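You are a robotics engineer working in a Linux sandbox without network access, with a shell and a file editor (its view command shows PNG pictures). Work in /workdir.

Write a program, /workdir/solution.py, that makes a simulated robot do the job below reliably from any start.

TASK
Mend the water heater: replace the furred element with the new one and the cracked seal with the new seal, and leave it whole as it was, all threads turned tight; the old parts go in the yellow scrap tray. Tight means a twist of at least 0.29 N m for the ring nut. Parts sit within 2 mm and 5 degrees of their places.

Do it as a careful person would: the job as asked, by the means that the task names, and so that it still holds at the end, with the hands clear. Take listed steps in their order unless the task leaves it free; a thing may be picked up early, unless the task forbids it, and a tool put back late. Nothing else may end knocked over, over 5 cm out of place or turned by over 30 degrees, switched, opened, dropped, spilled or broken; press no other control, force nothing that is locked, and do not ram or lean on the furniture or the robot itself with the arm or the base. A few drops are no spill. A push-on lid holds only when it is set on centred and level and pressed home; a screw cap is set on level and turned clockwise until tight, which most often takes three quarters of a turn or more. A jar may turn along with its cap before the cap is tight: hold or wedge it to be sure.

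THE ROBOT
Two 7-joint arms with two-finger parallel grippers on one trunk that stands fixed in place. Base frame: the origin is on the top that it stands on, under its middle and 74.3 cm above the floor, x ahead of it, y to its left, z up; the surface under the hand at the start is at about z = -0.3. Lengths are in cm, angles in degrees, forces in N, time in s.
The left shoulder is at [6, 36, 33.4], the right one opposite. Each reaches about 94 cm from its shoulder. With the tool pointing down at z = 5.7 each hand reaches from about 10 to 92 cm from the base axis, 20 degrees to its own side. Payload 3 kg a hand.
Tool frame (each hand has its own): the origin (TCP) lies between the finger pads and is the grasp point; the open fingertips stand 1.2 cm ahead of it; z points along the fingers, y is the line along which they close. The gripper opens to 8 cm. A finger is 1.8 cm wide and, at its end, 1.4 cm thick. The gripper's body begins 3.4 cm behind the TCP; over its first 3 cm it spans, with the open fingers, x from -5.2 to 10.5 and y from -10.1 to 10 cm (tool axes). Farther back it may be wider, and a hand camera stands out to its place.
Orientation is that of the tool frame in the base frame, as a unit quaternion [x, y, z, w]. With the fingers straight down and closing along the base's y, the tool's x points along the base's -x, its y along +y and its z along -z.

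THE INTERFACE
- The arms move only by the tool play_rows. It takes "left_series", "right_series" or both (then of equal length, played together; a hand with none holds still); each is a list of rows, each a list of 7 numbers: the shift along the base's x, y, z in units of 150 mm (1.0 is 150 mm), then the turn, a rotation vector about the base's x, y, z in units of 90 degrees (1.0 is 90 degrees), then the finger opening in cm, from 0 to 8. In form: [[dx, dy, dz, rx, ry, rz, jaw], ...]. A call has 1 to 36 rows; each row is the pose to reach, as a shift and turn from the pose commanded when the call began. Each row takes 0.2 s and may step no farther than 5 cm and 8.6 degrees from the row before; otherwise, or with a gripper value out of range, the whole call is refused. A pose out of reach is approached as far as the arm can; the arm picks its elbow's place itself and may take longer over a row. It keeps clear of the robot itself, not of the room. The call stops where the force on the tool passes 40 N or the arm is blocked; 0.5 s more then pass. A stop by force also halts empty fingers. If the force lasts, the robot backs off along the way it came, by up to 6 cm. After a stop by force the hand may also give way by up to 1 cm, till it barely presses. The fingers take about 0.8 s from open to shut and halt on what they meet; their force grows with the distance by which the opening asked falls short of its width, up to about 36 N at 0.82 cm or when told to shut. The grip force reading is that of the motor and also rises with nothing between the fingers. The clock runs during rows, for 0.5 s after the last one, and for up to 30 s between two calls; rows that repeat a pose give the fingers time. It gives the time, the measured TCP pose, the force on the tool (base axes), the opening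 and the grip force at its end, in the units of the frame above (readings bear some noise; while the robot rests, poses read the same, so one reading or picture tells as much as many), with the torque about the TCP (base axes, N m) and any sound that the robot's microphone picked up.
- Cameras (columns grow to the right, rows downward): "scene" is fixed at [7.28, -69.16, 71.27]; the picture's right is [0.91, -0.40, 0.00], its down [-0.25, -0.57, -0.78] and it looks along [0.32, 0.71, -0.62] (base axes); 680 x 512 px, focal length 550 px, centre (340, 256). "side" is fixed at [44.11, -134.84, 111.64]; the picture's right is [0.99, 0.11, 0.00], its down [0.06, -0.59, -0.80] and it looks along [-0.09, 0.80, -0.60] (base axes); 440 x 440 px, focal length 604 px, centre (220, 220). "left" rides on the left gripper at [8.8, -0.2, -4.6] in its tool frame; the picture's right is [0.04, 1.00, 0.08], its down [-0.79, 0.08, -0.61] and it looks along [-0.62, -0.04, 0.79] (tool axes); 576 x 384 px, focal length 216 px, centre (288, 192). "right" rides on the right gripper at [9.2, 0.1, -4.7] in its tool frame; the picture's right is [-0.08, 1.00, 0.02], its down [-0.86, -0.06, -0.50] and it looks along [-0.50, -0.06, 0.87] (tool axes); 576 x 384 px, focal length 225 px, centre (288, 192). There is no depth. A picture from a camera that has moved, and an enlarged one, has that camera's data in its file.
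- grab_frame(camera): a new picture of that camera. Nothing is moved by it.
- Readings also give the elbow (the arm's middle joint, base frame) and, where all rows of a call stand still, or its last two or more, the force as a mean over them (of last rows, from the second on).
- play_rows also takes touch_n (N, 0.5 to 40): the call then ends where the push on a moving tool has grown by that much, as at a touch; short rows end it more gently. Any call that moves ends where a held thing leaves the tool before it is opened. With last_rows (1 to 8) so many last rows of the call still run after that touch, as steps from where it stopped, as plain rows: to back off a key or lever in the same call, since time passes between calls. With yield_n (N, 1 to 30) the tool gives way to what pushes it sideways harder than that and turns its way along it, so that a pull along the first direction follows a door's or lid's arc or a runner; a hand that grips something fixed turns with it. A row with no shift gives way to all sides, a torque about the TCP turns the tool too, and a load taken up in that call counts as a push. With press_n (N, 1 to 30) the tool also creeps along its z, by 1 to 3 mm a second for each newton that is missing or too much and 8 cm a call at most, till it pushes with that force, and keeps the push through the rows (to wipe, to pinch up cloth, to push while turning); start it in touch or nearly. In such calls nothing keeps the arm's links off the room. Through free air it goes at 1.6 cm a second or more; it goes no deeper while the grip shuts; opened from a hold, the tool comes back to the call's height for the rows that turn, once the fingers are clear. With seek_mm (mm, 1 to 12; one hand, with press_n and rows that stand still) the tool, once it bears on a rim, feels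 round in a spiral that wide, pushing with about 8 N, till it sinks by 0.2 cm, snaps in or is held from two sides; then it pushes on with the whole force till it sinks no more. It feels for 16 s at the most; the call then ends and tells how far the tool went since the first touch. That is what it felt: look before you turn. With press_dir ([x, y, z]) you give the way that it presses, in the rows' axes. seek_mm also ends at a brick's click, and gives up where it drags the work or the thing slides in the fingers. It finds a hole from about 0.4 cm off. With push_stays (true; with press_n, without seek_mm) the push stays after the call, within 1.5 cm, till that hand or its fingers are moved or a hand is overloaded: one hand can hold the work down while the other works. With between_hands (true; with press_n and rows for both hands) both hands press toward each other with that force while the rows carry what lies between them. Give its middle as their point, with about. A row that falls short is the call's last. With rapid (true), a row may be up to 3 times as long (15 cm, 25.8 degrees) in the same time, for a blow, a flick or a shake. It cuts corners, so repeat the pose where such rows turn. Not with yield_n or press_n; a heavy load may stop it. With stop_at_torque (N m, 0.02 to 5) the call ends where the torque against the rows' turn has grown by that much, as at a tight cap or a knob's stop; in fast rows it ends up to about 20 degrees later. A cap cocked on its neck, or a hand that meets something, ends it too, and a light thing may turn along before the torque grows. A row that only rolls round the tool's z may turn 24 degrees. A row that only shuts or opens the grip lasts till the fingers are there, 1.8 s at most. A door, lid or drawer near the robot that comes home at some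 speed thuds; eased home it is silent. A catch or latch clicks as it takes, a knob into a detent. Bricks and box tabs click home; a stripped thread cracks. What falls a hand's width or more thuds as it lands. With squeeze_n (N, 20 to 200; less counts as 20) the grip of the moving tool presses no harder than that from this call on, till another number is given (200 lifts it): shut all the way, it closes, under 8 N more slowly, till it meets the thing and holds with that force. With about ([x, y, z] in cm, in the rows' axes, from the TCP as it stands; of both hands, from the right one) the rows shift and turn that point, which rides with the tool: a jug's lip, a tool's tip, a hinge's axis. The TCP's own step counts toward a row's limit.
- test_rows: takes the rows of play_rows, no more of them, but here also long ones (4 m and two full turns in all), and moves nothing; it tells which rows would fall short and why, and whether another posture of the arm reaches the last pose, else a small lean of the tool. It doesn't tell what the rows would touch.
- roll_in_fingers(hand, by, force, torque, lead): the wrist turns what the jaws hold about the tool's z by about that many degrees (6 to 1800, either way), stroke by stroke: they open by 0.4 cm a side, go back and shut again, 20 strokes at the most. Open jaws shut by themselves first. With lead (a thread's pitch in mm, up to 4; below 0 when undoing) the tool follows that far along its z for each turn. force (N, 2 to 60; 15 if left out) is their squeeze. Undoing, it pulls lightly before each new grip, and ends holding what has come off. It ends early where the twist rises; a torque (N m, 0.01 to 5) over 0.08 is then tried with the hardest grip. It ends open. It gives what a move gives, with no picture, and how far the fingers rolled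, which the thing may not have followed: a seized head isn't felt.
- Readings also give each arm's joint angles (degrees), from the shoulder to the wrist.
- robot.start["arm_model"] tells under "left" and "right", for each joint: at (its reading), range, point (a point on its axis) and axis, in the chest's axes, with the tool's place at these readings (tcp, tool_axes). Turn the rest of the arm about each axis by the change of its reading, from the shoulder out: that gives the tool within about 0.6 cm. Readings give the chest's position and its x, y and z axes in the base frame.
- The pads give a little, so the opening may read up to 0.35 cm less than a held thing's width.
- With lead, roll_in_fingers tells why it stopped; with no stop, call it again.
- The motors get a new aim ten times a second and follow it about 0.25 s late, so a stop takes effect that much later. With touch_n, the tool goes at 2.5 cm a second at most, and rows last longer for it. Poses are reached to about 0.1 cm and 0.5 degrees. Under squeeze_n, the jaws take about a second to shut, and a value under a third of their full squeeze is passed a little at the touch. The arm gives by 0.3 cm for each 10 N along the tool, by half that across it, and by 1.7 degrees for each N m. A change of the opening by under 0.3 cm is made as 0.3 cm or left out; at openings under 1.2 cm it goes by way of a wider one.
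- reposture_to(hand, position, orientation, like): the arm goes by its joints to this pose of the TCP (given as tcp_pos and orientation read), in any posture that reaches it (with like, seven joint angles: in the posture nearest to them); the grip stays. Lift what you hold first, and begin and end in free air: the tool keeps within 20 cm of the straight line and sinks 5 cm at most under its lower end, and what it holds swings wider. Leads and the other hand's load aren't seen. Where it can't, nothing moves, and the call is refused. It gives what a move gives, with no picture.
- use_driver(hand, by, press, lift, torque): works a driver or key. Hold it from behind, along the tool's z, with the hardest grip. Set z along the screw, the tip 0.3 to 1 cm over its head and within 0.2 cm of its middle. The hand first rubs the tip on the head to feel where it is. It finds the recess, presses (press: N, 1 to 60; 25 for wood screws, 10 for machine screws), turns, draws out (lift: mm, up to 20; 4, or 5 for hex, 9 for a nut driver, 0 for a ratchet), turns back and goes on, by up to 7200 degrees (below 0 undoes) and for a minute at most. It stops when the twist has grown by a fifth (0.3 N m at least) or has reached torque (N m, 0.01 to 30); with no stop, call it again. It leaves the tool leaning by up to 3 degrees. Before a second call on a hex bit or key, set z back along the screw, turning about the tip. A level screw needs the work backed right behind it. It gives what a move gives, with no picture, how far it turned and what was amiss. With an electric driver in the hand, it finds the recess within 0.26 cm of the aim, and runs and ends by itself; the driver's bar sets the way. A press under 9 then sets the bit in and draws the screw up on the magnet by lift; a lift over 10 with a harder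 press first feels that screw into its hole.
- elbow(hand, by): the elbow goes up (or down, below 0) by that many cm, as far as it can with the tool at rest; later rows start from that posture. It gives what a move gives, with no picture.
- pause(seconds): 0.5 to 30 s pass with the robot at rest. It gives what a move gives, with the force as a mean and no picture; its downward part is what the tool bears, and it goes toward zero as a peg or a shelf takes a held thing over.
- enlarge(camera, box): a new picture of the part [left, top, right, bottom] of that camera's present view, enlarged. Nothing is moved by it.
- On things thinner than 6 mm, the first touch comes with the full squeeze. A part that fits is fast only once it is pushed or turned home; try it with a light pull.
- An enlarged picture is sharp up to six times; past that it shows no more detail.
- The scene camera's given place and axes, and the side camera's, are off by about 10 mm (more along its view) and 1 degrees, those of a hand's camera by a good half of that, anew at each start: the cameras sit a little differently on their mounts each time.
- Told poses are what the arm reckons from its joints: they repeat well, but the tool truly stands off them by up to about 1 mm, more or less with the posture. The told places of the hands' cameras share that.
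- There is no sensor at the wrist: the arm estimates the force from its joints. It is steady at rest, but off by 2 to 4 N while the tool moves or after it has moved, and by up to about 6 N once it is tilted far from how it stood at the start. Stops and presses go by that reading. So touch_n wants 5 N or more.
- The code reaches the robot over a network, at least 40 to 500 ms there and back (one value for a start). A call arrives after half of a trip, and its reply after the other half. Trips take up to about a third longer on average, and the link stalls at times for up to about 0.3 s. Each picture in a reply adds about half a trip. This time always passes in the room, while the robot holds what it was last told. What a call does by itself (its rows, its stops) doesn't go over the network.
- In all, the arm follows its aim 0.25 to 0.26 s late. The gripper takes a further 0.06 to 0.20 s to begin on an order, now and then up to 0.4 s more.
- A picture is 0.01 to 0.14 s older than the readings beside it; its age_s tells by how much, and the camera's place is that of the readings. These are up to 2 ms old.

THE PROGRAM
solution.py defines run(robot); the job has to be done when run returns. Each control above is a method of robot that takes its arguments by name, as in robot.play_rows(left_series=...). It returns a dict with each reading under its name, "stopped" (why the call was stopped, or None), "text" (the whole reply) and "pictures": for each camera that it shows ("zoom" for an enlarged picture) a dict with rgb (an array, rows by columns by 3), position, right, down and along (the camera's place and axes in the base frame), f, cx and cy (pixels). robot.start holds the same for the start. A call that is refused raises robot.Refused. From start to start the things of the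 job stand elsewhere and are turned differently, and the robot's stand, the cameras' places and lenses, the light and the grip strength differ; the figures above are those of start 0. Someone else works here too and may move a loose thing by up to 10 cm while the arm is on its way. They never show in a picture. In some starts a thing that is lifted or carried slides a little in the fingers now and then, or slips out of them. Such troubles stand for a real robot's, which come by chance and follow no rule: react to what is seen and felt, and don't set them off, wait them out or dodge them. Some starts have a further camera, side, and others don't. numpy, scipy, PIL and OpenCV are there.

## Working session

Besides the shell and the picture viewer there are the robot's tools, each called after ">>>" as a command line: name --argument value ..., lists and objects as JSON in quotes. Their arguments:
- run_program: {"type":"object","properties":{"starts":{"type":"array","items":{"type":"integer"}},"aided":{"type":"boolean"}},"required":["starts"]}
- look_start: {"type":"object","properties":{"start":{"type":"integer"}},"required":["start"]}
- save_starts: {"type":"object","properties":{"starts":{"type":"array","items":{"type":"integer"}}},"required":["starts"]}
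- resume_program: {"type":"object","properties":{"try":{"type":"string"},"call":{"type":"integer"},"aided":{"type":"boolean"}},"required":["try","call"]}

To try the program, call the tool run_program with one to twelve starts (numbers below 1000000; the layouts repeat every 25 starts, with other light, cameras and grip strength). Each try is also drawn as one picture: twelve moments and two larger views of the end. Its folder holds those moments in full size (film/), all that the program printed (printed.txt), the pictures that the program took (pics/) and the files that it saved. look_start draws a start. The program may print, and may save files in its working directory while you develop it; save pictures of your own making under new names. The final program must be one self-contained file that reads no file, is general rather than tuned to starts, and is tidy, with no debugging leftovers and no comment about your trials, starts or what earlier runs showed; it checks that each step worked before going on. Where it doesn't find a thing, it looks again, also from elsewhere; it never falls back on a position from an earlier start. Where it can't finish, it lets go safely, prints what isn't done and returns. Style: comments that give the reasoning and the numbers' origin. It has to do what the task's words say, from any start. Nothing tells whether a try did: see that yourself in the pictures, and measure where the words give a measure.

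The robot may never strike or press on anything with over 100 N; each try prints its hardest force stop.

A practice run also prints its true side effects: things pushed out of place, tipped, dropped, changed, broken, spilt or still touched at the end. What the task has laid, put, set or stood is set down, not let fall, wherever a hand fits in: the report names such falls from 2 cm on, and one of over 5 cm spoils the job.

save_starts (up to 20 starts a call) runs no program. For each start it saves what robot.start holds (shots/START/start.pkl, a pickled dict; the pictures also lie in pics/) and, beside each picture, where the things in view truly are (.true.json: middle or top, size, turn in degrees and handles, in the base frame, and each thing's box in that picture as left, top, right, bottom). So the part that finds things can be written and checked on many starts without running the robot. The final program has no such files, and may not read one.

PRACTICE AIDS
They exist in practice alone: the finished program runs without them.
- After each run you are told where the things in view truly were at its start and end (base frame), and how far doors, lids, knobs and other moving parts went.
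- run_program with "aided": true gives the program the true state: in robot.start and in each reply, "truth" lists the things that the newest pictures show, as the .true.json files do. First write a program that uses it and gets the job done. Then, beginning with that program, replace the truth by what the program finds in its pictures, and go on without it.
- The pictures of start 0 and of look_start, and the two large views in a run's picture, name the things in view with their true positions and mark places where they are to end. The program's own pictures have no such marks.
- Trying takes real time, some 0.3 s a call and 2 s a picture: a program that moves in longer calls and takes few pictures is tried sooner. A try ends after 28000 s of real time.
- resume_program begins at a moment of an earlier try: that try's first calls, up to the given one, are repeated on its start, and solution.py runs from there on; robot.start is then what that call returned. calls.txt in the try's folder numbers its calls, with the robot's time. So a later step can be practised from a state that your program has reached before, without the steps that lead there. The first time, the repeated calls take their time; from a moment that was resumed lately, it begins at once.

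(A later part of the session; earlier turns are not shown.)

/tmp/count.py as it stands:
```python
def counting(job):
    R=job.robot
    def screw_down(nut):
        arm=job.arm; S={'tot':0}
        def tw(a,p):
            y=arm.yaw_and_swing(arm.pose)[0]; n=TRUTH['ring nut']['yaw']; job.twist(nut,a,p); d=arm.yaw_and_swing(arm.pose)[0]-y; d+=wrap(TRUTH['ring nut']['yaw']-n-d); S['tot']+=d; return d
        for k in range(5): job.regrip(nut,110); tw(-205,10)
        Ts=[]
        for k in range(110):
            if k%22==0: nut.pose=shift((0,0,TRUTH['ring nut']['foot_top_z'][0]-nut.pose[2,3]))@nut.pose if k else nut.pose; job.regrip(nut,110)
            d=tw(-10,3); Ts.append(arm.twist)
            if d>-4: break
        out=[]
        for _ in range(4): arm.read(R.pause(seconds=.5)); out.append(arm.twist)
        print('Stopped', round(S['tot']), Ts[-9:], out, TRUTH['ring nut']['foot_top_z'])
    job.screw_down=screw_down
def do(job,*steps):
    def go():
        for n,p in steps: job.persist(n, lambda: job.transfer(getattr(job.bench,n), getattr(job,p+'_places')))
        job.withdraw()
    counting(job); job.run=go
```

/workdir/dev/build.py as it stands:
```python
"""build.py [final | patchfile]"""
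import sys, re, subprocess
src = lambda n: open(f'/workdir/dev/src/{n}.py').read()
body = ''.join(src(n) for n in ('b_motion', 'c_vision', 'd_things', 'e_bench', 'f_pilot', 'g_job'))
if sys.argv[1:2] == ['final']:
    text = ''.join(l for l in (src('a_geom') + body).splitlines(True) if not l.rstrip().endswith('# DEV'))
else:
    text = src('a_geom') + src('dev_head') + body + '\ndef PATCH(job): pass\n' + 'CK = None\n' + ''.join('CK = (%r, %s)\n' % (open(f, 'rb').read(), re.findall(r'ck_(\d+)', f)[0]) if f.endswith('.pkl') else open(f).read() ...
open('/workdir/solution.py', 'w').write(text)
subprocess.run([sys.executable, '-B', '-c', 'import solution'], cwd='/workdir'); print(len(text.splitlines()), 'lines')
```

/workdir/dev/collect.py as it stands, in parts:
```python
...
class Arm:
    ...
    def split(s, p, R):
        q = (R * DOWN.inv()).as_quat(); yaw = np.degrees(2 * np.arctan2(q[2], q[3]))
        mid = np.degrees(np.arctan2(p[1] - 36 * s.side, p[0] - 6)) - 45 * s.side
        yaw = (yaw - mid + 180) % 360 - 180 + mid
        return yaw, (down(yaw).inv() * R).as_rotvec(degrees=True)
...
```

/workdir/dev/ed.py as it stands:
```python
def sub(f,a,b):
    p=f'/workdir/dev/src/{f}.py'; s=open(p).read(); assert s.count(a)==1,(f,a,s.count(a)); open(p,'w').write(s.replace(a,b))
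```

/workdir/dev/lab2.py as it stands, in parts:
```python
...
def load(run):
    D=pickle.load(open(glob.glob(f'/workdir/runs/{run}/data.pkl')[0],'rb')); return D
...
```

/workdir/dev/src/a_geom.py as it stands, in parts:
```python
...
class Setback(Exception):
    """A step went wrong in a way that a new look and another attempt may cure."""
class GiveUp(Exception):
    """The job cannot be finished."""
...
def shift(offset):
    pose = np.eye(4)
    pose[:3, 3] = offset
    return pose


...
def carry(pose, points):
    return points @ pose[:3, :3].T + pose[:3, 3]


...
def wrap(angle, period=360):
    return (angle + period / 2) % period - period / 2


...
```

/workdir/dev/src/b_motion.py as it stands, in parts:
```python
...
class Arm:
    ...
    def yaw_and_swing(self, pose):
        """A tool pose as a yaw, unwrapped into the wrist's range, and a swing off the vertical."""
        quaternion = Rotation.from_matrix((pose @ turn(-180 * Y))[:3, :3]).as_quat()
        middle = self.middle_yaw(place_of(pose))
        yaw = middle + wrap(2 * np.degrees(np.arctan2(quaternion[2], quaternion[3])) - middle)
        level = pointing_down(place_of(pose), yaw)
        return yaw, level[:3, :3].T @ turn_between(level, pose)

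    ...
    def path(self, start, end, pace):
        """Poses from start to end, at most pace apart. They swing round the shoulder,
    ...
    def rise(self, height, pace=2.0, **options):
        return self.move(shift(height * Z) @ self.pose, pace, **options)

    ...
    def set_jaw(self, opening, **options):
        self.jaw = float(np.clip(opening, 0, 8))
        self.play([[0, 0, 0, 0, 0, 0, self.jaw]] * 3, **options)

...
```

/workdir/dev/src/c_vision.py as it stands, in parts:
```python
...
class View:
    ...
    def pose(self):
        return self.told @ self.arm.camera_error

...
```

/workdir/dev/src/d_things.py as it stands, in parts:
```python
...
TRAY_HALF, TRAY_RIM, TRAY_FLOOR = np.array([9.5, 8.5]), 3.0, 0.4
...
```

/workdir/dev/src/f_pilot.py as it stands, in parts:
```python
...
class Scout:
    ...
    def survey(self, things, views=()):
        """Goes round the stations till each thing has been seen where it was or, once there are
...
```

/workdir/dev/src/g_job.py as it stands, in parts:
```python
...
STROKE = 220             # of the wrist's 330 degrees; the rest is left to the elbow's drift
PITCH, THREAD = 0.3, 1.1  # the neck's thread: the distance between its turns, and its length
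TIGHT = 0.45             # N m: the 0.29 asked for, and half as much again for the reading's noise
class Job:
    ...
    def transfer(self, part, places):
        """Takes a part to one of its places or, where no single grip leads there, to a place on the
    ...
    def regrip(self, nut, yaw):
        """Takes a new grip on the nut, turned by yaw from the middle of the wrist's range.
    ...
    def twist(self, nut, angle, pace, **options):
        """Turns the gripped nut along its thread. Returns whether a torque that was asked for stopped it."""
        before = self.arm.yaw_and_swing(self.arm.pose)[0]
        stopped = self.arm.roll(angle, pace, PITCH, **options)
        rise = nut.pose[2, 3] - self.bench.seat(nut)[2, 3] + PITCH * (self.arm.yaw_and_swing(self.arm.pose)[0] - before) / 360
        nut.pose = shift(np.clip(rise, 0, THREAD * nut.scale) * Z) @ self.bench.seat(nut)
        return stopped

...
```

```bash
cd /workdir && grep "^X" runs/052_start0/log.txt | cut -c1-400 | head -70
```

```text
X {'name': 'ring nut', 'centre': [34.1, 2.6, 12.6], 'size': [5.9, 5.9, 3.2], 'yaw': -110.0, 'tilt': 0, 'foot_top_z': [11.0, 14.2]}
X hand -205 nut -206.0 T -0.20 F [1.7 4.  0.1] z 14.00 | nut [34.1, 2.6, 12.4] | el [34.2, 2.6, 10.1] 90.0 | seal [34.1, 2.5, 11.6]
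X hand -411 nut -411.0 T -0.11 F [-0.1  2.3  1.2] z 13.90 | nut [34.1, 2.6, 12.2] | el [34.2, 2.6, 10.1] 90.0 | seal [34.1, 2.5, 11.6]
X hand -616 nut -616.0 T 0.03 F [4.4 3.3 0. ] z 13.68 | nut [34.1, 2.6, 12.1] | el [34.2, 2.6, 10.1] 90.0 | seal [34.1, 2.5, 11.6]
X hand -821 nut -820.0 T -0.21 F [ 1.9  0.5 -0.3] z 13.53 | nut [34.1, 2.6, 11.9] | el [34.2, 2.6, 10.1] 90.0 | seal [34.1, 2.5, 11.6]
X hand -1026 nut -1026.0 T -0.26 F [0.7 3.4 0.7] z 13.36 | nut [34.1, 2.6, 11.7] | el [34.2, 2.6, 10.1] 90.0 | seal [34.1, 2.5, 11.6]
X hand -1126 nut -1126.0 T -0.06 F [0.5 7.4 4.9] z 13.33 | nut [34.1, 2.6, 11.6] | el [34.2, 2.6, 10.1] 90.0 | seal [34.1, 2.5, 11.6]
X hand -1137 nut -1136.0 T -0.04 F [ 0.   2.2 -0.3] z 13.24 | nut [34.1, 2.6, 11.6] | el [34.2, 2.6, 10.1] 90.0 | seal [34.1, 2.5, 11.6]
X hand -1146 nut -1145.0 T -0.23 F [0.8 1.2 0.5] z 13.23 | nut [34.1, 2.6, 11.6] | el [34.2, 2.6, 10.1] 90.0 | seal [34.1, 2.5, 11.6]
X hand -1156 nut -1155.0 T -0.12 F [ 0.9  0.  -0.1] z 13.22 | nut [34.1, 2.6, 11.6] | el [34.2, 2.6, 10.1] 90.0 | seal [34.1, 2.5, 11.6]
X hand -1166 nut -1165.0 T -0.23 F [ 3.1 -0.5 -0.4] z 13.21 | nut [34.1, 2.6, 11.6] | el [34.2, 2.6, 10.1] 90.0 | seal [34.1, 2.5, 11.6]
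X hand -1176 nut -1175.0 T -0.07 F [0.5 0.1 0.9] z 13.20 | nut [34.1, 2.6, 11.6] | el [34.2, 2.6, 10.1] 90.0 | seal [34.1, 2.5, 11.6]
X hand -1186 nut -1185.0 T -0.11 F [ 0.8  1.  -0.3] z 13.19 | nut [34.1, 2.6, 11.6] | el [34.2, 2.6, 10.1] 90.0 | seal [34.1, 2.5, 11.6]
X hand -1196 nut -1195.0 T -0.13 F [0.5 1.1 0.4] z 13.18 | nut [34.1, 2.6, 11.6] | el [34.2, 2.6, 10.1] 90.0 | seal [34.1, 2.5, 11.6]
X hand -1207 nut -1205.0 T -0.12 F [1.4 5.5 1.7] z 13.18 | nut [34.1, 2.6, 11.6] | el [34.2, 2.6, 10.1] 90.0 | seal [34.1, 2.5, 11.6]
X hand -1216 nut -1215.0 T -0.04 F [0.5 4.6 1.7] z 13.17 | nut [34.1, 2.6, 11.6] | el [34.2, 2.6, 10.1] 90.0 | seal [34.1, 2.5, 11.6]
X hand -1226 nut -1225.0 T -0.25 F [ 4.5  1.8 -0.1] z 13.16 | nut [34.1, 2.6, 11.5] | el [34.2, 2.6, 10.1] 90.0 | seal [34.1, 2.5, 11.6]
X hand -1236 nut -1234.0 T -0.16 F [1.  5.3 4.1] z 13.15 | nut [34.1, 2.6, 11.5] | el [34.2, 2.6, 10.1] 90.0 | seal [34.1, 2.5, 11.6]
X hand -1247 nut -1244.0 T -0.16 F [-3.1  3.6  1.3] z 13.14 | nut [34.1, 2.6, 11.5] | el [34.2, 2.6, 10.1] 90.0 | seal [34.1, 2.5, 11.6]
X hand -1256 nut -1253.0 T -0.21 F [ 3.6 -2.5 -0.8] z 13.13 | nut [34.1, 2.6, 11.5] | el [34.2, 2.6, 10.1] 90.0 | seal [34.1, 2.5, 11.6]
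X hand -1267 nut -1262.0 T -0.18 F [-0.1  2.1  0.4] z 13.12 | nut [34.1, 2.6, 11.5] | el [34.2, 2.6, 10.1] 90.0 | seal [34.1, 2.5, 11.6]
X hand -1276 nut -1272.0 T -0.19 F [-0.5  0.9 -0.2] z 13.11 | nut [34.1, 2.6, 11.5] | el [34.2, 2.6, 10.1] 90.0 | seal [34.2, 2.5, 11.6]
X hand -1286 nut -1282.0 T -0.17 F [-0.1  2.3  1.8] z 13.10 | nut [34.1, 2.6, 11.5] | el [34.2, 2.6, 10.1] 90.0 | seal [34.2, 2.5, 11.6]
X hand -1296 nut -1289.0 T 0.19 F [ 2.  -1.5 -0.2] z 13.11 | nut [34.1, 2.6, 11.5] | el [34.2, 2.6, 10.1] 90.0 | seal [34.2, 2.5, 11.6]
X hand -1304 nut -1295.0 T 0.98 F [-0.7 -0.7 -0.5] z 13.10 | nut [34.1, 2.6, 11.5] | el [34.2, 2.6, 10.1] 90.0 | seal [34.2, 2.5, 11.6]
X hand -1315 nut -1296.0 T 0.88 F [-0.4  1.3  0.8] z 13.11 | nut [34.1, 2.6, 11.5] | el [34.2, 2.6, 10.1] 89.0 | seal [34.2, 2.5, 11.6]
X hand -1325 nut -1296.0 T 0.43 F [-1.   1.1  0.7] z 13.11 | nut [34.1, 2.6, 11.5] | el [34.2, 2.6, 10.1] 89.0 | seal [34.2, 2.5, 11.6]
X hand -1334 nut -1299.0 T 0.81 F [-1.5  5.4  5.1] z 13.18 | nut [34.1, 2.6, 11.5] | el [34.2, 2.6, 10.1] 89.0 | seal [34.1, 2.5, 11.6]
X hand -1345 nut -1299.0 T 0.45 F [-1.1  4.1  3.8] z 13.18 | nut [34.1, 2.6, 11.5] | el [34.2, 2.6, 10.1] 89.0 | seal [34.1, 2.5, 11.6]
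X hand -1355 nut -1299.0 T -0.19 F [-0.1  2.6  1.7] z 13.18 | nut [34.1, 2.6, 11.5] | el [34.2, 2.6, 10.1] 89.0 | seal [34.1, 2.5, 11.6]
X hand -1364 nut -1300.0 T 0.80 F [1.8 1.5 2.8] z 13.18 | nut [34.1, 2.6, 11.5] | el [34.2, 2.6, 10.1] 88.0 | seal [34.1, 2.5, 11.6]
X hand -1375 nut -1300.0 T 0.61 F [-0.7  0.6  4.2] z 13.18 | nut [34.1, 2.6, 11.5] | el [34.2, 2.6, 10.1] 88.0 | seal [34.1, 2.5, 11.6]
X hand -1385 nut -1300.0 T 0.12 F [0.6 2.  4.9] z 13.18 | nut [34.1, 2.6, 11.5] | el [34.2, 2.6, 10.1] 88.0 | seal [34.1, 2.5, 11.6]
X hand -1394 nut -1301.0 T 1.10 F [0.  0.5 3.6] z 13.18 | nut [34.1, 2.6, 11.5] | el [34.2, 2.6, 10.1] 88.0 | seal [34.1, 2.5, 11.6]
X hand -1405 nut -1301.0 T 0.58 F [-0.9  0.6  3.9] z 13.18 | nut [34.1, 2.6, 11.5] | el [34.2, 2.6, 10.1] 88.0 | seal [34.1, 2.5, 11.6]
X hand -1415 nut -1301.0 T 0.18 F [0.9 1.7 4.8] z 13.17 | nut [34.1, 2.6, 11.5] | el [34.2, 2.6, 10.1] 88.0 | seal [34.1, 2.5, 11.6]
X hand -1423 nut -1302.0 T 1.12 F [0.6 0.9 4.2] z 13.17 | nut [34.1, 2.6, 11.5] | el [34.2, 2.6, 10.1] 87.0 | seal [34.1, 2.5, 11.6]
X hand -1434 nut -1302.0 T 0.56 F [-1.1  1.5  8.2] z 13.17 | nut [34.1, 2.6, 11.5] | el [34.2, 2.6, 10.1] 87.0 | seal [34.1, 2.5, 11.6]
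X hand -1445 nut -1302.0 T 0.02 F [0.1 1.7 9.1] z 13.17 | nut [34.1, 2.6, 11.5] | el [34.2, 2.6, 10.1] 87.0 | seal [34.1, 2.5, 11.6]
X hand -1453 nut -1302.0 T 1.44 F [-1.5  0.1  7. ] z 13.17 | nut [34.1, 2.6, 11.5] | el [34.2, 2.6, 10.1] 87.0 | seal [34.1, 2.5, 11.6]
X hand -1464 nut -1303.0 T 0.68 F [-0.1  1.4  9.5] z 13.17 | nut [34.1, 2.6, 11.5] | el [34.2, 2.6, 10.1] 87.0 | seal [34.1, 2.5, 11.6]
X hand -1475 nut -1303.0 T 0.22 F [-1.4  4.3 10.2] z 13.19 | nut [34.1, 2.6, 11.5] | el [34.2, 2.6, 10.1] 87.0 | seal [34.1, 2.5, 11.6]
X hand -1483 nut -1303.0 T 1.32 F [-8.2  3.2 16.5] z 13.17 | nut [34.1, 2.6, 11.5] | el [34.2, 2.6, 10.1] 87.0 | seal [34.1, 2.5, 11.6]
X {'name': 'ring nut', 'centre': [34.1, 2.6, 12.6], 'size': [5.9, 5.9, 3.2], 'yaw': -40.0, 'tilt': 0, 'foot_top_z': [11.0, 14.2]}
X hand -205 nut -205.0 T -0.16 F [-0.3  1.   0.1] z 14.07 | nut [34.1, 2.6, 12.4] | el [34.2, 2.6, 10.1] 89.0 | seal [34.2, 2.5, 11.6]
X hand -409 nut -409.0 T -0.03 F [5.1 2.3 0.2] z 13.85 | nut [34.1, 2.6, 12.3] | el [34.2, 2.6, 10.1] 89.0 | seal [34.2, 2.5, 11.6]
X hand -615 nut -615.0 T -0.02 F [4.9 3.2 0.2] z 13.69 | nut [34.1, 2.6, 12.1] | el [34.2, 2.6, 10.1] 89.0 | seal [34.2, 2.5, 11.6]
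X hand -820 nut -820.0 T 0.10 F [3.7 0.8 0.9] z 13.53 | nut [34.1, 2.6, 11.9] | el [34.2, 2.6, 10.1] 89.0 | seal [34.1, 2.5, 11.6]
X hand -1025 nut -1025.0 T 0.05 F [0.4 1.7 0.9] z 13.41 | nut [34.1, 2.6, 11.7] | el [34.2, 2.6, 10.1] 89.0 | seal [34.1, 2.5, 11.6]
X hand -1124 nut -1124.0 T 0.05 F [0.7 4.  0.6] z 13.29 | nut [34.1, 2.6, 11.6] | el [34.2, 2.6, 10.1] 89.0 | seal [34.1, 2.5, 11.6]
X hand -1134 nut -1135.0 T -0.07 F [-0.4  1.   0.1] z 13.33 | nut [34.1, 2.6, 11.6] | el [34.2, 2.6, 10.1] 89.0 | seal [34.1, 2.5, 11.6]
X hand -1144 nut -1144.0 T -0.26 F [0.6 1.3 0.3] z 13.32 | nut [34.1, 2.6, 11.6] | el [34.2, 2.6, 10.1] 89.0 | seal [34.1, 2.5, 11.6]
X hand -1154 nut -1154.0 T -0.06 F [ 0.1  1.8 -0.1] z 13.32 | nut [34.1, 2.6, 11.6] | el [34.2, 2.6, 10.1] 89.0 | seal [34.1, 2.5, 11.6]
X hand -1164 nut -1164.0 T 0.06 F [-0.2  1.1  0.4] z 13.31 | nut [34.1, 2.6, 11.6] | el [34.2, 2.6, 10.1] 89.0 | seal [34.1, 2.5, 11.6]
X hand -1174 nut -1174.0 T -0.18 F [-0.2  2.1  0.9] z 13.30 | nut [34.1, 2.6, 11.6] | el [34.2, 2.6, 10.1] 89.0 | seal [34.1, 2.5, 11.6]
X hand -1184 nut -1184.0 T 0.05 F [0.3 1.7 0.1] z 13.29 | nut [34.1, 2.6, 11.6] | el [34.2, 2.6, 10.1] 89.0 | seal [34.1, 2.5, 11.6]
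X hand -1194 nut -1195.0 T 0.17 F [0.9 0.3 0.1] z 13.28 | nut [34.1, 2.6, 11.6] | el [34.2, 2.6, 10.1] 89.0 | seal [34.1, 2.5, 11.6]
X hand -1204 nut -1204.0 T -0.07 F [-0.4  2.   0.7] z 13.28 | nut [34.1, 2.6, 11.6] | el [34.2, 2.6, 10.1] 89.0 | seal [34.1, 2.5, 11.6]
X hand -1214 nut -1215.0 T -0.17 F [-0.2  0.5  0.8] z 13.27 | nut [34.1, 2.6, 11.6] | el [34.2, 2.6, 10.1] 89.0 | seal [34.1, 2.5, 11.6]
X hand -1224 nut -1224.0 T -0.03 F [0.6 1.9 0.1] z 13.26 | nut [34.1, 2.6, 11.6] | el [34.2, 2.6, 10.1] 89.0 | seal [34.1, 2.5, 11.6]
X hand -1234 nut -1234.0 T -0.01 F [0.2 1.8 0.4] z 13.25 | nut [34.1, 2.6, 11.5] | el [34.2, 2.6, 10.1] 89.0 | seal [34.1, 2.5, 11.6]
X hand -1244 nut -1245.0 T 0.00 F [-1.1  1.6  1.4] z 13.24 | nut [34.1, 2.6, 11.5] | el [34.2, 2.6, 10.1] 89.0 | seal [34.1, 2.5, 11.6]
X hand -1254 nut -1255.0 T -0.09 F [-0.3  1.4 -0.2] z 13.24 | nut [34.1, 2.6, 11.5] | el [34.2, 2.6, 10.1] 89.0 | seal [34.1, 2.5, 11.6]
X hand -1264 nut -1265.0 T 0.02 F [-1.9  2.9  3.1] z 13.23 | nut [34.1, 2.6, 11.5] | el [34.2, 2.6, 10.1] 89.0 | seal [34.1, 2.5, 11.6]
X hand -1274 nut -1275.0 T -0.17 F [-0.1  0.6 -0.7] z 13.22 | nut [34.1, 2.6, 11.5] | el [34.2, 2.6, 10.1] 89.0 | seal [34.1, 2.5, 11.6]
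X hand -1284 nut -1285.0 T -0.04 F [ 1.6 -1.4  0.8] z 13.20 | nut [34.1, 2.6, 11.5] | el [34.2, 2.6, 10.1] 89.0 | seal [34.1, 2.5, 11.6]
X hand -1294 nut -1295.0 T -0.26 F [-2.3  3.7  4. ] z 13.20 | nut [34.1, 2.6, 11.5] | el [34.2, 2.6, 10.1] 89.0 | seal [34.1, 2.5, 11.6]
X hand -1304 nut -1305.0 T 0.12 F [ 0.4 -1.7  0.6] z 13.19 | nut [34.1, 2.6, 11.5] | el [34.2, 2.6, 10.1] 89.0 | seal [34.1, 2.5, 11.6]
X hand -1312 nut -1312.0 T 0.92 F [ 1.1 -1.2  0. ] z 13.19 | nut [34.1, 2.6, 11.5] | el [34.2, 2.6, 10.1] 88.0 | seal [34.1, 2.5, 11.6]
X hand -1323 nut -1313.0 T 0.60 F [ 0.6  0.2 -0.1] z 13.19 | nut [34.1, 2.6, 11.5] | el [34.2, 2.6, 10.1] 88.0 | seal [34.1, 2.5, 11.6]
```

```bash
cd /workdir && grep -n -E "\[8\]|== |Trying" runs/052_start0/log.txt | cut -c1-200 | head -20; cat > /tmp/p.py <<'EOF'
def PATCH(job): do(job,('old_seal','bench'),('nut','heater'))
EOF
sed -i 's/if d>-4: break/if d>-4 and k>3: break/' /tmp/count.py; python3 dev/build.py /tmp/count.py /tmp/p.py runs/045_start0/ck_231.pkl
```

```text
1:[448 0] == screw the ring nut on tight call 231
64:Trying again to screw the ring nut on tight: stopped in row 4 (left hand): the force on the tool passed its limit at 54 N (the readings are from after the stop).
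66:[659 2] == screw the ring nut on tight call 339
71:[691 3]       l [34.16, 2.64, 13.12] F [1.5, 1.2, -0.5] T -0.51 gap 5.72 34.3 [ -3   6  52 150 -11  27  73] [8] the force on the tool   
72:[709 3]       l [34.1, 2.61, 13.28] F [-0.9, 2.7, 0.0] T -0.5 gap 5.72 29.4 [ -2   5  50 150 -10  27  71] [8] the force on the tool   
73:[726 3]       l [34.1, 2.59, 13.49] F [0.3, 0.9, 0.8] T -0.36 gap 5.69 29.1 [  0   5  49 150  -8  28  70] [8] the force on the tool   
74:[743 3]       l [34.12, 2.6, 13.7] F [-0.9, 1.0, 0.5] T -0.13 gap 5.69 34.5 [  2   4  47 150  -7  28  70] [8] the force on the tool   
75:[761 3]       l [34.17, 2.63, 13.86] F [2.0, 0.3, -0.3] T -0.22 gap 5.8 35.8 [  4   4  45 150  -6  28  70] [8] the force on the tool   
76:[778 4]       l [34.13, 2.61, 14.09] F [0.0, 1.1, 0.4] T 0.05 gap 5.83 35.9 [  6   3  43 150  -4  29  68] [8] the force on the tool   
77:[795 4]       l [34.15, 2.63, 14.19] F [-0.2, 1.7, 0.3] T -0.14 gap 5.69 35.5 [ 10   2  39 150  -4  29  68] [8] the force on the tool   
78:[812 4]       l [34.12, 2.62, 14.46] F [0.2, 1.3, 0.4] T 0.14 gap 5.8 35.4 [ 14   2  36 150  -2  29  66] [8] the force on the tool   
79:[830 4]       l [34.18, 2.63, 14.46] F [0.6, 1.1, -0.4] T -0.01 gap 5.83 36.4 [ 18   2  32 150  -2  29  67] [8] the force on the tool   
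80:[848 4]       l [34.11, 2.63, 15.29] F [0.0, -0.2, -0.8] T -0.16 gap 5.69 35.5 [ 20   0  29 150   0  30  65] [8]   
1560 lines
```

>>> resume_program --try "045_start0" --call 231 --aided true

```text
start 0: the program ran to its end; ended at 704 s after 135 calls; force stops 0; side effects: none; picture: runs/053_start0/film.png
truly, at the start (base frame, cm): new seal middle [21.3, -27.7, 0.1], turned -154.0 degrees; new element middle [24.3, -16.7, 5.7], turned 133.0 degrees; ring nut middle [34.1, 2.6, 11.6], turned -91.0 degrees; furred element middle [34.1, 2.6, 10.1], turned -91.0 degrees; yellow scrap tray top [28.9, 22.1, 0.1], turned -80.0 degrees; leaflet middle [57.1, 29.4, 13.2], turned -84.0 degrees; element stand middle [44.1, -21.7, 4.2], turned -4.0 degrees
truly, at the end (base frame, cm): new seal middle [34.1, 2.5, 11.6], turned -92.0 degrees; new element middle [34.1, 2.6, 10.1], turned 87.0 degrees; ring nut middle [34.1, 2.6, 11.5], turned 170.0 degrees; furred element middle [24.1, 21.1, 6.0], turned -79.0 degrees; cracked seal middle [16.1, -0.3, 0.1], turned 110.0 degrees; yellow scrap tray top [28.9, 22.1, 0.1], turned -80.0 degrees; yellow scrap tray middle [28.9, 22.1, 1.1], turned -80.0 degrees; element stand middle [44.1, -21.7, 4.2], turned -4.0 degrees; leaflet middle [57.1, 29.4, 13.2], turned -84.0 degrees
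Stopped -1301 [0.0, -0.09, -0.1, 0.12, -0.04, 0.17, 0.88, 1.28, 0.61] [0.16, 0.22, -0.04, 0.01] [9.9, 13.1]
[704 13] end
```

```bash
cd /workdir && cat > /tmp/p.py <<'EOF'
def PATCH(job):
    job.check_seat=lambda part,view: job.bench.stack.append(part)
    do(job,('new_element','bench'),('nut','heater'))
EOF
python3 dev/build.py /tmp/count.py /tmp/p.py runs/045_start0/ck_231.pkl
```

```text
1562 lines
```

>>> resume_program --try "045_start0" --call 231 --aided true

```text
start 0: the program ran to its end; ended at 655 s after 113 calls; force stops 0; side effects: none; picture: runs/054_start0/film.png
truly, at the start (base frame, cm): new seal middle [21.3, -27.7, 0.1], turned -154.0 degrees; new element middle [24.3, -16.7, 5.7], turned 133.0 degrees; ring nut middle [34.1, 2.6, 11.6], turned -91.0 degrees; furred element middle [34.1, 2.6, 10.1], turned -91.0 degrees; yellow scrap tray top [28.9, 22.1, 0.1], turned -80.0 degrees; leaflet middle [57.1, 29.4, 13.2], turned -84.0 degrees; element stand middle [44.1, -21.7, 4.2], turned -4.0 degrees
truly, at the end (base frame, cm): new seal middle [34.2, 2.5, 11.6], turned -91.0 degrees; new element middle [19.2, -3.4, 5.7], turned 71.0 degrees; ring nut middle [34.1, 2.6, 11.6], turned 119.0 degrees; furred element middle [24.1, 21.1, 6.0], turned -79.0 degrees; cracked seal middle [31.2, 24.5, 0.5], turned 40.0 degrees; yellow scrap tray top [28.9, 22.1, 0.1], turned -80.0 degrees; yellow scrap tray middle [28.9, 22.1, 1.1], turned -80.0 degrees; element stand middle [44.1, -21.7, 4.2], turned -4.0 degrees; leaflet middle [57.1, 29.4, 13.2], turned -84.0 degrees
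Stopped -1209 [-0.08, -0.11, -0.02, -0.13, 0.08, 0.22, 0.25, 0.9, 0.55] [0.49, 0.47, 0.39, 0.46] [10.0, 13.1]
[655 4] end
```

```bash
cd /workdir && cat > /tmp/p.py <<'EOF'
def PATCH(job):
    job.check_seat=lambda part,view: job.bench.stack.append(part)
    job.pin_yaw+=50
    do(job,('new_element','heater'),('nut','heater'))
EOF
python3 dev/build.py /tmp/count.py /tmp/p.py runs/045_start0/ck_205.pkl
```

```text
1563 lines
```

>>> resume_program --try "045_start0" --call 205 --aided true

```text
start 0: the program ran to its end; ended at 637 s after 125 calls; force stops 0; side effects: none; picture: runs/055_start0/film.png
truly, at the start (base frame, cm): new seal middle [21.3, -27.7, 0.1], turned -154.0 degrees; new element middle [24.3, -16.7, 5.7], turned 133.0 degrees; ring nut middle [34.1, 2.6, 11.6], turned -91.0 degrees; furred element middle [34.1, 2.6, 10.1], turned -91.0 degrees; yellow scrap tray top [28.9, 22.1, 0.1], turned -80.0 degrees; leaflet middle [57.1, 29.4, 13.2], turned -84.0 degrees; element stand middle [44.1, -21.7, 4.2], turned -4.0 degrees
truly, at the end (base frame, cm): new seal middle [34.1, 2.5, 11.6], turned -92.0 degrees; new element middle [34.1, 2.7, 10.1], turned 138.0 degrees; ring nut middle [34.1, 2.6, 11.5], turned 102.0 degrees; furred element middle [24.1, 21.1, 6.0], turned -79.0 degrees; cracked seal middle [31.2, 24.5, 0.5], turned 40.0 degrees; yellow scrap tray top [28.9, 22.1, 0.1], turned -80.0 degrees; yellow scrap tray middle [28.9, 22.1, 1.1], turned -80.0 degrees; element stand middle [44.1, -21.7, 4.2], turned -4.0 degrees; leaflet middle [57.1, 29.4, 13.2], turned -84.0 degrees
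Stopped -1296 [0.08, -0.06, -0.21, -0.07, -0.14, -0.14, -0.25, 0.72, 0.89] [0.26, 0.03, 0.39, -0.06] [9.9, 13.1]
[637 4] end
```

```bash
cd /workdir && cat > /tmp/fine.py <<'EOF'
def PATCH(job):
    R=job.robot; STATE['step']='screw the ring nut on tight'
    orig=job.screw_down
    def screw_down(nut):
        arm=job.arm; S={'tot':0,'hand':0}
        def tw(a,p):
            y=arm.yaw_and_swing(arm.pose)[0]; n=TRUTH['ring nut']['yaw']; job.twist(nut,a,p); d=arm.yaw_and_swing(arm.pose)[0]-y; S['hand']+=d; d+=wrap(TRUTH['ring nut']['yaw']-n-d); S['tot']+=d
            N,E,Z_=TRUTH['ring nut'],TRUTH['new element'],TRUTH['new seal']
            print('X n%d hand %.0f nut %.1f T %.2f F %s z %.2f gap %.2f | nut %s | el %s %.1f | seal %s'%(STATE['n'],S['hand'],S['tot'],arm.twist,arm.force,arm.pose[2,3],arm.gap,N['foot_top_z'],E['foot_top_z'],E['yaw'],Z_['foot_top_z'])); return d
        for k in range(5): job.regrip(nut,110); tw(-205,10)
        job.regrip(nut,110); tw(-150,10)
        job.regrip(nut,110); tw(-100,5)
        for j in range(12): tw(-3,1.5)
        job.regrip(nut,-30); print('X back')
        for j in range(14): tw(3,1.5)
        for j in range(10): tw(10,3)
        arm.set_jaw(8); arm.rise(8)
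        raise GiveUp('x')
    job.screw_down=screw_down
EOF
python3 dev/build.py /tmp/fine.py runs/045_start0/ck_231.pkl
```

```text
1557 lines
```

>>> resume_program --try "045_start0" --call 231 --aided true

```text
start 0: the program ran to its end; ended at 646 s after 108 calls; force stops 0; side effects: wj ht nut was turned back after it was tightened; picture: runs/056_start0/film.png
truly, at the start (base frame, cm): new seal middle [21.3, -27.7, 0.1], turned -154.0 degrees; new element middle [24.3, -16.7, 5.7], turned 133.0 degrees; ring nut middle [34.1, 2.6, 11.6], turned -91.0 degrees; furred element middle [34.1, 2.6, 10.1], turned -91.0 degrees; yellow scrap tray top [28.9, 22.1, 0.1], turned -80.0 degrees; leaflet middle [57.1, 29.4, 13.2], turned -84.0 degrees; element stand middle [44.1, -21.7, 4.2], turned -4.0 degrees
truly, at the end (base frame, cm): new seal middle [34.1, 2.5, 11.6], turned -92.0 degrees; new element middle [34.2, 2.6, 10.1], turned 89.0 degrees; ring nut middle [34.1, 2.6, 11.6], turned -148.0 degrees; furred element middle [24.1, 21.1, 6.0], turned -79.0 degrees; cracked seal middle [31.2, 24.5, 0.5], turned 40.0 degrees; yellow scrap tray top [28.9, 22.1, 0.1], turned -80.0 degrees; yellow scrap tray middle [28.9, 22.1, 1.1], turned -80.0 degrees; element stand middle [44.1, -21.7, 4.2], turned -4.0 degrees; leaflet middle [57.1, 29.4, 13.2], turned -84.0 degrees
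Stopped: x. Not done: screw the ring nut on tight.
[646 2] end
```

```bash
cd /workdir && grep "^X" runs/056_start0/log.txt | cut -c1-200 | tail -39
```

```text
X n289 hand -1176 nut -1175.0 T -0.06 F [ 1.8 -1.9  0.1] z 13.21 gap 5.83 | nut [10.0, 13.2] | el [4.1, 16.1] 90.0 | seal [11.1, 12.1]
X n294 hand -1276 nut -1276.0 T -0.02 F [2.1 3.8 0.4] z 13.09 gap 5.87 | nut [9.9, 13.1] | el [4.1, 16.1] 90.0 | seal [11.1, 12.1]
X n295 hand -1279 nut -1279.0 T -0.16 F [ 3.4  1.5 -0.2] z 13.09 gap 5.87 | nut [9.9, 13.1] | el [4.1, 16.0] 90.0 | seal [11.1, 12.1]
X n296 hand -1282 nut -1281.0 T -0.11 F [2.1 3.8 0.1] z 13.09 gap 5.87 | nut [9.9, 13.1] | el [4.1, 16.0] 90.0 | seal [11.1, 12.1]
X n297 hand -1285 nut -1284.0 T -0.15 F [1.1 3.7 0.4] z 13.09 gap 5.87 | nut [9.9, 13.1] | el [4.1, 16.0] 89.0 | seal [11.1, 12.1]
X n298 hand -1288 nut -1287.0 T -0.18 F [0.5 4.9 0.5] z 13.08 gap 5.87 | nut [9.9, 13.1] | el [4.1, 16.0] 89.0 | seal [11.1, 12.1]
X n299 hand -1290 nut -1290.0 T 0.15 F [2.4 2.8 0.5] z 13.08 gap 5.87 | nut [9.9, 13.1] | el [4.1, 16.0] 89.0 | seal [11.1, 12.1]
X n300 hand -1293 nut -1293.0 T 0.26 F [2.8 1.8 0.6] z 13.08 gap 5.87 | nut [9.9, 13.1] | el [4.1, 16.0] 89.0 | seal [11.1, 12.1]
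X n301 hand -1296 nut -1295.0 T 0.66 F [2.3 1.9 0.5] z 13.08 gap 5.87 | nut [9.9, 13.1] | el [4.1, 16.0] 89.0 | seal [11.1, 12.1]
X n302 hand -1299 nut -1296.0 T 0.56 F [3.3 1.9 0.5] z 13.11 gap 5.83 | nut [9.9, 13.1] | el [4.1, 16.0] 89.0 | seal [11.1, 12.1]
X n303 hand -1302 nut -1296.0 T 0.18 F [ 1.1 -0.1  0.6] z 13.12 gap 5.80 | nut [9.9, 13.1] | el [4.1, 16.0] 89.0 | seal [11.1, 12.1]
X n304 hand -1305 nut -1296.0 T 0.16 F [2.  2.7 0. ] z 13.12 gap 5.76 | nut [9.9, 13.1] | el [4.1, 16.0] 89.0 | seal [11.1, 12.1]
X n305 hand -1308 nut -1296.0 T -0.14 F [-1.5  2.   2.8] z 13.12 gap 5.72 | nut [9.9, 13.1] | el [4.1, 16.0] 89.0 | seal [11.1, 12.1]
X n306 hand -1310 nut -1297.0 T 0.64 F [1.2 4.4 0.6] z 13.13 gap 5.69 | nut [9.9, 13.1] | el [4.1, 16.0] 88.0 | seal [11.1, 12.1]
X back
X n311 hand -1308 nut -1297.0 T -0.63 F [ 0.3  0.4 -0.6] z 13.16 gap 5.72 | nut [9.9, 13.1] | el [4.1, 16.0] 88.0 | seal [11.1, 12.1]
X n312 hand -1305 nut -1295.0 T -0.50 F [ 0.9  1.  -0.5] z 13.16 gap 5.69 | nut [9.9, 13.1] | el [4.1, 16.0] 89.0 | seal [11.1, 12.1]
X n313 hand -1302 nut -1292.0 T -0.15 F [-1.2  2.3  1.4] z 13.16 gap 5.69 | nut [9.9, 13.1] | el [4.1, 16.0] 89.0 | seal [11.1, 12.1]
X n314 hand -1298 nut -1289.0 T -0.04 F [-1.2  3.   2. ] z 13.17 gap 5.69 | nut [9.9, 13.1] | el [4.1, 16.0] 89.0 | seal [11.1, 12.1]
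X n315 hand -1295 nut -1286.0 T -0.08 F [ 2.1 -0.3  0.2] z 13.17 gap 5.69 | nut [9.9, 13.1] | el [4.1, 16.0] 89.0 | seal [11.1, 12.1]
X n316 hand -1292 nut -1283.0 T -0.23 F [ 0.5 -0.9 -0.6] z 13.17 gap 5.69 | nut [9.9, 13.1] | el [4.1, 16.0] 89.0 | seal [11.1, 12.1]
X n317 hand -1289 nut -1280.0 T 0.06 F [-2.5  4.2  4.3] z 13.17 gap 5.69 | nut [9.9, 13.1] | el [4.1, 16.0] 89.0 | seal [11.1, 12.1]
X n318 hand -1286 nut -1277.0 T -0.05 F [-4.7  6.9 11. ] z 13.18 gap 5.69 | nut [9.9, 13.1] | el [4.1, 16.0] 89.0 | seal [11.1, 12.1]
X n319 hand -1283 nut -1274.0 T 0.05 F [ 12.8 -11.8 -18.5] z 13.18 gap 5.69 | nut [9.9, 13.1] | el [4.1, 16.0] 89.0 | seal [11.1, 12.1]
X n320 hand -1280 nut -1272.0 T -0.09 F [-5.7 11.  18.4] z 13.18 gap 5.69 | nut [9.9, 13.1] | el [4.1, 16.0] 89.0 | seal [11.1, 12.1]
X n321 hand -1277 nut -1269.0 T -0.27 F [-8.3 12.5 23.6] z 13.18 gap 5.69 | nut [9.9, 13.1] | el [4.1, 16.0] 89.0 | seal [11.1, 12.1]
X n322 hand -1274 nut -1266.0 T -0.23 F [-5.4  8.2 13.4] z 13.19 gap 5.69 | nut [9.9, 13.1] | el [4.1, 16.0] 89.0 | seal [11.1, 12.1]
X n323 hand -1271 nut -1263.0 T -0.28 F [-6.7  5.8  7.9] z 13.19 gap 5.69 | nut [9.9, 13.1] | el [4.1, 16.0] 89.0 | seal [11.1, 12.1]
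X n324 hand -1268 nut -1260.0 T 0.14 F [ 12.3  -9.3 -14. ] z 13.19 gap 5.69 | nut [9.9, 13.1] | el [4.1, 16.0] 89.0 | seal [11.1, 12.1]
X n325 hand -1258 nut -1250.0 T -0.11 F [0.8 1.2 2.2] z 13.20 gap 5.69 | nut [9.9, 13.1] | el [4.1, 16.0] 89.0 | seal [11.1, 12.1]
X n326 hand -1248 nut -1240.0 T 0.11 F [-2.1  2.9  4.2] z 13.21 gap 5.69 | nut [9.9, 13.1] | el [4.1, 16.0] 89.0 | seal [11.1, 12.1]
X n327 hand -1238 nut -1230.0 T -0.21 F [ 1.7 -1.   0.2] z 13.21 gap 5.69 | nut [10.0, 13.1] | el [4.1, 16.0] 89.0 | seal [11.1, 12.1]
X n328 hand -1228 nut -1220.0 T -0.34 F [ 1.9 -0.5 -0.7] z 13.22 gap 5.69 | nut [10.0, 13.1] | el [4.1, 16.0] 89.0 | seal [11.1, 12.1]
X n329 hand -1218 nut -1210.0 T -0.10 F [-0.1  3.2  0.9] z 13.23 gap 5.69 | nut [10.0, 13.1] | el [4.1, 16.0] 89.0 | seal [11.1, 12.1]
X n330 hand -1208 nut -1200.0 T -0.25 F [ 0.3 -0.1  0.4] z 13.26 gap 5.69 | nut [10.0, 13.2] | el [4.1, 16.0] 89.0 | seal [11.1, 12.1]
X n331 hand -1198 nut -1190.0 T 0.05 F [ 0.4 -0.6 -0.4] z 13.27 gap 5.69 | nut [10.0, 13.2] | el [4.1, 16.0] 89.0 | seal [11.1, 12.1]
X n332 hand -1188 nut -1180.0 T -0.09 F [2.4 0.7 0.2] z 13.28 gap 5.69 | nut [10.0, 13.2] | el [4.1, 16.0] 89.0 | seal [11.1, 12.1]
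X n333 hand -1178 nut -1170.0 T -0.08 F [ 0.  -1.   0.6] z 13.29 gap 5.69 | nut [10.0, 13.2] | el [4.1, 16.0] 89.0 | seal [11.1, 12.1]
X n334 hand -1168 nut -1160.0 T 0.00 F [-2.2  5.3  3.7] z 13.29 gap 5.69 | nut [10.0, 13.2] | el [4.1, 16.0] 89.0 | seal [11.1, 12.1]
```

```bash
cd /workdir && cat > /tmp/fine2.py <<'EOF'
def PATCH(job):
    R=job.robot; STATE['step']='screw the ring nut on tight'
    def screw_down(nut):
        arm=job.arm
        tw=lambda a,p: job.twist(nut,a,p)
        for k in range(5): job.regrip(nut,110); tw(-205,10)
        job.regrip(nut,110); tw(-150,10)
        job.regrip(nut,110); tw(-90,5); tw(100,5)
        arm.set_jaw(8); arm.rise(8)
        raise GiveUp('x')
    job.screw_down=screw_down
EOF
python3 dev/build.py /tmp/fine2.py runs/045_start0/ck_231.pkl
```

```text
1549 lines
```

>>> resume_program --try "045_start0" --call 231 --aided true

```text
start 0: the program ran to its end; ended at 714 s after 121 calls; force stops 1, the hardest at 40 N; side effects: wj ht nut was turned back after it was tightened; picture: runs/057_start0/film.png
truly, at the start (base frame, cm): new seal middle [21.3, -27.7, 0.1], turned -154.0 degrees; new element middle [24.3, -16.7, 5.7], turned 133.0 degrees; ring nut middle [34.1, 2.6, 11.6], turned -91.0 degrees; furred element middle [34.1, 2.6, 10.1], turned -91.0 degrees; yellow scrap tray top [28.9, 22.1, 0.1], turned -80.0 degrees; leaflet middle [57.1, 29.4, 13.2], turned -84.0 degrees; element stand middle [44.1, -21.7, 4.2], turned -4.0 degrees
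truly, at the end (base frame, cm): new seal middle [34.1, 2.5, 11.6], turned -91.0 degrees; new element middle [34.2, 2.6, 10.1], turned 90.0 degrees; ring nut middle [34.1, 2.6, 11.6], turned 94.0 degrees; furred element middle [24.1, 21.1, 6.0], turned -79.0 degrees; cracked seal middle [31.2, 24.5, 0.5], turned 40.0 degrees; yellow scrap tray top [28.9, 22.1, 0.1], turned -80.0 degrees; yellow scrap tray middle [28.9, 22.1, 1.1], turned -80.0 degrees; element stand middle [44.1, -21.7, 4.2], turned -4.0 degrees; leaflet middle [57.1, 29.4, 13.2], turned -84.0 degrees
Trying again to screw the ring nut on tight: stopped in row 1 (left hand): the force on the tool passed its limit at 40 N (the readings are from after
Stopped: x. Not done: screw the ring nut on tight.
[714 5] end
```

```bash
cd /workdir && cut -c1-220 runs/057_start0/log.txt | head -60; tail -5 runs/057_start0/calls.txt
```

```text
[448 0] == screw the ring nut on tight call 231
[455 1]   survey 1 []
[461 2]   go left [55.2 -3.4  2.7] [-50.0, array([ 0., -0.,  0.])] cost 0.6 (0, 0)
[463 2]   saw#1 ring nut  [55.16 -3.4  -0.43] lean 0.5 yaw -140.0 s 1.011 [0.97] ERR [ 0.07 -0.01 -0.15] tilt 0 dyaw -61.0
[465 2]   saw#2 ring nut  [55.14 -3.4  -0.4 ] lean 0.5 yaw -140.0 s 1.011 [0.97 0.94] ERR [ 0.05 -0.   -0.12] tilt 0 dyaw -61.0
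[468 2]       l [55.18, -3.38, 2.7] F [1.0, 1.2, -0.7] T -0.11 gap 7.96 0.1 [  9  48  31 105 -38  39  12] [6.0]   
[468 2]    lower False -0.02
[471 2]       l [55.12, -3.36, 4.67] F [0.2, 1.2, -0.5] T -0.19 gap 5.87 35.6 [  8  45  32 106 -36  40  11] [25]   
[471 2]   saw#3 ring nut  [55.14 -3.36  1.6 ] lean 0.3 yaw -140.0 s 1.011 [0.97] ERR [ 0.05  0.03 -0.02] tilt 0 dyaw -61.0
[471 2]    in hand [-0.03  0.06 -0.03] [-0.2 -0.2 -0. ]
[478 2]   go left [34.1  2.6 14.2] [-171.0, array([ 0.,  0., -0.])] cost 0.8 None
[479 2]   saw#4 ring nut  [34.08  2.58 20.17] lean 0.3 yaw 99.2 s 1.011 [1.] ERR [-0.02 -0.01 -0.05] tilt 0 dyaw -60.8
[479 2]    in hand [ 0.01 -0.01 -0.01] [-0.1 -0.1 -0. ]
[480 3]   saw#5 ring nut  [34.15  2.59 17.88] lean 0.3 yaw 99.2 s 1.011 [1.] ERR [-0.05 -0.01 -0.04] tilt 0 dyaw -60.8
[480 3]    in hand [0.02 0.01 0.02] [-0.1  0.1 -0. ]
[487 3]       l [34.05, 2.59, 14.79] F [1.8, -0.9, -1.1] T -0.3 gap 5.87 35.6 [-39  20  84 148 -36  35 -95] [6.0]   
[487 3]    lower False -0.01
[489 3]       l [34.09, 2.62, 14.05] F [-0.3, 1.3, 0.7] T -0.15 gap 5.87 35.9 [-35  20  80 148 -37  35 -94] [6.0] the force on the tool   
[489 3]    lower True -0.15
[521 3]       l [34.05, 2.55, 13.95] F [-0.7, 0.9, -0.6] T -0.14 gap 6.44 0.0 [ -36   22   81  148  -40   35 -112] [] the force on the tool   
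Trying again to screw the ring nut on tight: stopped in row 1 (left hand): the force on the tool passed its limit at 40 N (the readings are from after the stop).
[528 3] == screw the ring nut on tight call 271
[536 3]   survey 1 []
[544 4]   go left [34.1  2.6 13.9] [-166.0, array([-0.,  0., -0.])] cost 0.7 (0, 0)
[547 4]   saw#7 ring nut  [34.09  2.6  10.54] lean 0.4 yaw -0.8 s 1.011 [0.97] ERR [-0.02  0.01 -0.08] tilt 0 dyaw 69.2
[549 4]   saw#8 ring nut  [34.12  2.6  10.58] lean 0.6 yaw -0.8 s 1.011 [0.98 0.97] ERR [ 0.01  0.01 -0.04] tilt 0 dyaw 69.2
[561 4]       l [34.15, 2.63, 13.9] F [-0.2, 2.5, -1.3] T -0.1 gap 5.69 36.0 [ -8   4  56 150  -8  28  72] [8] the force on the tool   
[581 4]       l [34.08, 2.58, 14.86] F [1.0, 1.1, -0.1] T -0.11 gap 5.83 35.8 [ -8   2  57 150  -2  30  66] [8]   
[585 4]       l [34.09, 2.57, 23.0] F [0.6, 1.2, -0.5] T -0.11 gap 5.83 36.2 [ -3 -16  53 146  19  45  51] [25]   
[585 4]   saw#9 ring nut  [34.14  2.59 19.88] lean 0.2 yaw -0.8 s 1.011 [0.92] ERR [ 0.04  0.09 -0.04] tilt 0 dyaw -10.8
[585 4]    in hand [-0.01  0.01  0.01] [ 0.   0.2 -0. ]
[590 5]   go left [34.1  2.7 14.2] [-85.0, array([ 0.,  0., -0.])] cost 0.2 None
[590 5]   saw#10 ring nut  [34.15  2.57 20.2 ] lean 0.2 yaw -100.4 s 1.011 [0.98] ERR [ 0.05 -0.02 -0.02] tilt 0 dyaw -10.4
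[590 5]    in hand [-0.02 -0.02 -0.03] [-0. -0.  0.]
[592 5]   saw#11 ring nut  [34.02  2.65 17.88] lean 0.5 yaw -101.1 s 1.011 [0.99] ERR [ 0.02 -0.06 -0.04] tilt 0 dyaw -11.1
[592 5]    in hand [0.02 0.01 0.  ] [ 0.   0.1 -0. ]
[598 5]       l [34.18, 2.63, 14.79] F [0.5, 0.9, 0.7] T -0.27 gap 5.83 35.9 [ 11   1  38 150  -1  29 -34] [6.0]   
[598 5]    lower False -0.02
[600 5]       l [34.13, 2.61, 14.06] F [0.1, 1.6, 0.7] T 0.07 gap 5.83 35.9 [ 11   3  38 150  -3  28 -33] [6.0] the force on the tool   
[600 5]    lower True -0.15
Stopped: x. Not done: screw the ring nut on tight.
[714 5] end
348 703.9 s play_rows
349 708.5 s play_rows
350 710.1 s play_rows
351 712.0 s play_rows
352 714.2 s play_rows
```

```bash
cd /workdir
python3 - <<'EOF'
import pickle
s=pickle.load(open('shots/0/start.pkl','rb')) if __import__('os').path.exists('shots/0/start.pkl') else None
print(s['arm_model']['left']['range'])
import sys; sys.path.insert(0,'dev')
from ed import sub
sub('a_geom','''class GiveUp(Exception):''','''class Overload(Setback):
    """The robot stopped a move because the force on the tool passed its limit."""


class GiveUp(Exception):''')
sub('b_motion','''        if stop and 'asked' not in stop:
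            raise Setback(stop.split(';')[0])
''','''        if stop and 'passed its limit' in stop:
            raise Overload('the hand met too much force')
        if stop and 'asked' not in stop:
            raise Setback(stop.split(';')[0])
''')
sub('g_job','''            self.regrip(nut, -STROKE / 2)
            self.twist(nut, STROKE, 12)
            if not self.arm.rise(0.8, pace=0.1, touch_n=8):
                nut.pose = shift(0.8 * Z) @ nut.pose
                return
''','''            with contextlib.suppress(Overload):  # an arm that grips a fixed thing may shudder; a new grip ends it
                self.regrip(nut, -STROKE / 2)
                self.twist(nut, STROKE, 12)
                if not self.arm.rise(0.8, pace=0.1, touch_n=8):
                    nut.pose = shift(0.8 * Z) @ nut.pose
                    return
''')
sub('g_job','''            self.regrip(nut, yaw)
            if refusals:
                stopped = self.twist(nut, -15, 1.5, stop_at_torque=TIGHT)
            else:
                stopped = self.twist(nut, -STROKE / 2 - yaw, 7, stop_at_torque=0.35)
            refusals = refusals + 1 if stopped else 0
            if refusals == 3:
''','''            with contextlib.suppress(Overload):
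                self.regrip(nut, yaw)
                if refusals:
                    stopped = self.twist(nut, -15, 1.5, stop_at_torque=TIGHT)
                else:
                    stopped = self.twist(nut, -STROKE / 2 - yaw, 7, stop_at_torque=0.35)
                refusals = refusals + 1 if stopped else 0
            if refusals == 3:
''')
sub('g_job','''lambda: self.transfer(bench.nut, self.heater_places))]''','''lambda: self.transfer(bench.nut, self.heater_places)),
                 ('see that the old parts are still in the tray', self.tidy_up)]''')
sub('g_job','''    @staticmethod
    def require(thing):''','''    def tidy_up(self):
        bench = self.bench
        old_parts = [bench.old_element, bench.old_seal]
        if not self.pilot.load:
            self.scout.survey([bench.tray] + old_parts)
        strays = [part for part in old_parts if part is self.pilot.load or not bench.in_tray(part)]
        if strays:
            self.transfer(self.pilot.load or strays[0], self.tray_places)
        return not strays

    @staticmethod
    def require(thing):''')
sub('e_bench','''    def tray_places(self, part, tip):''','''    def in_tray(self, part):
        middle = carry(np.linalg.inv(self.tray.frame) @ part.pose, part.middle * Z)
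        return part.found and (np.abs(middle[:2]) < TRAY_HALF - 2).all()

    def tray_places(self, part, tip):''')
EOF
python3 dev/build.py
```

```text
[[-164.0, 164.0], [-99.0, 99.0], [-164.0, 164.0], [6.0, 174.0], [-164.0, 164.0], [-33.0, 179.0], [-209.0, 119.0]]
1560 lines
```

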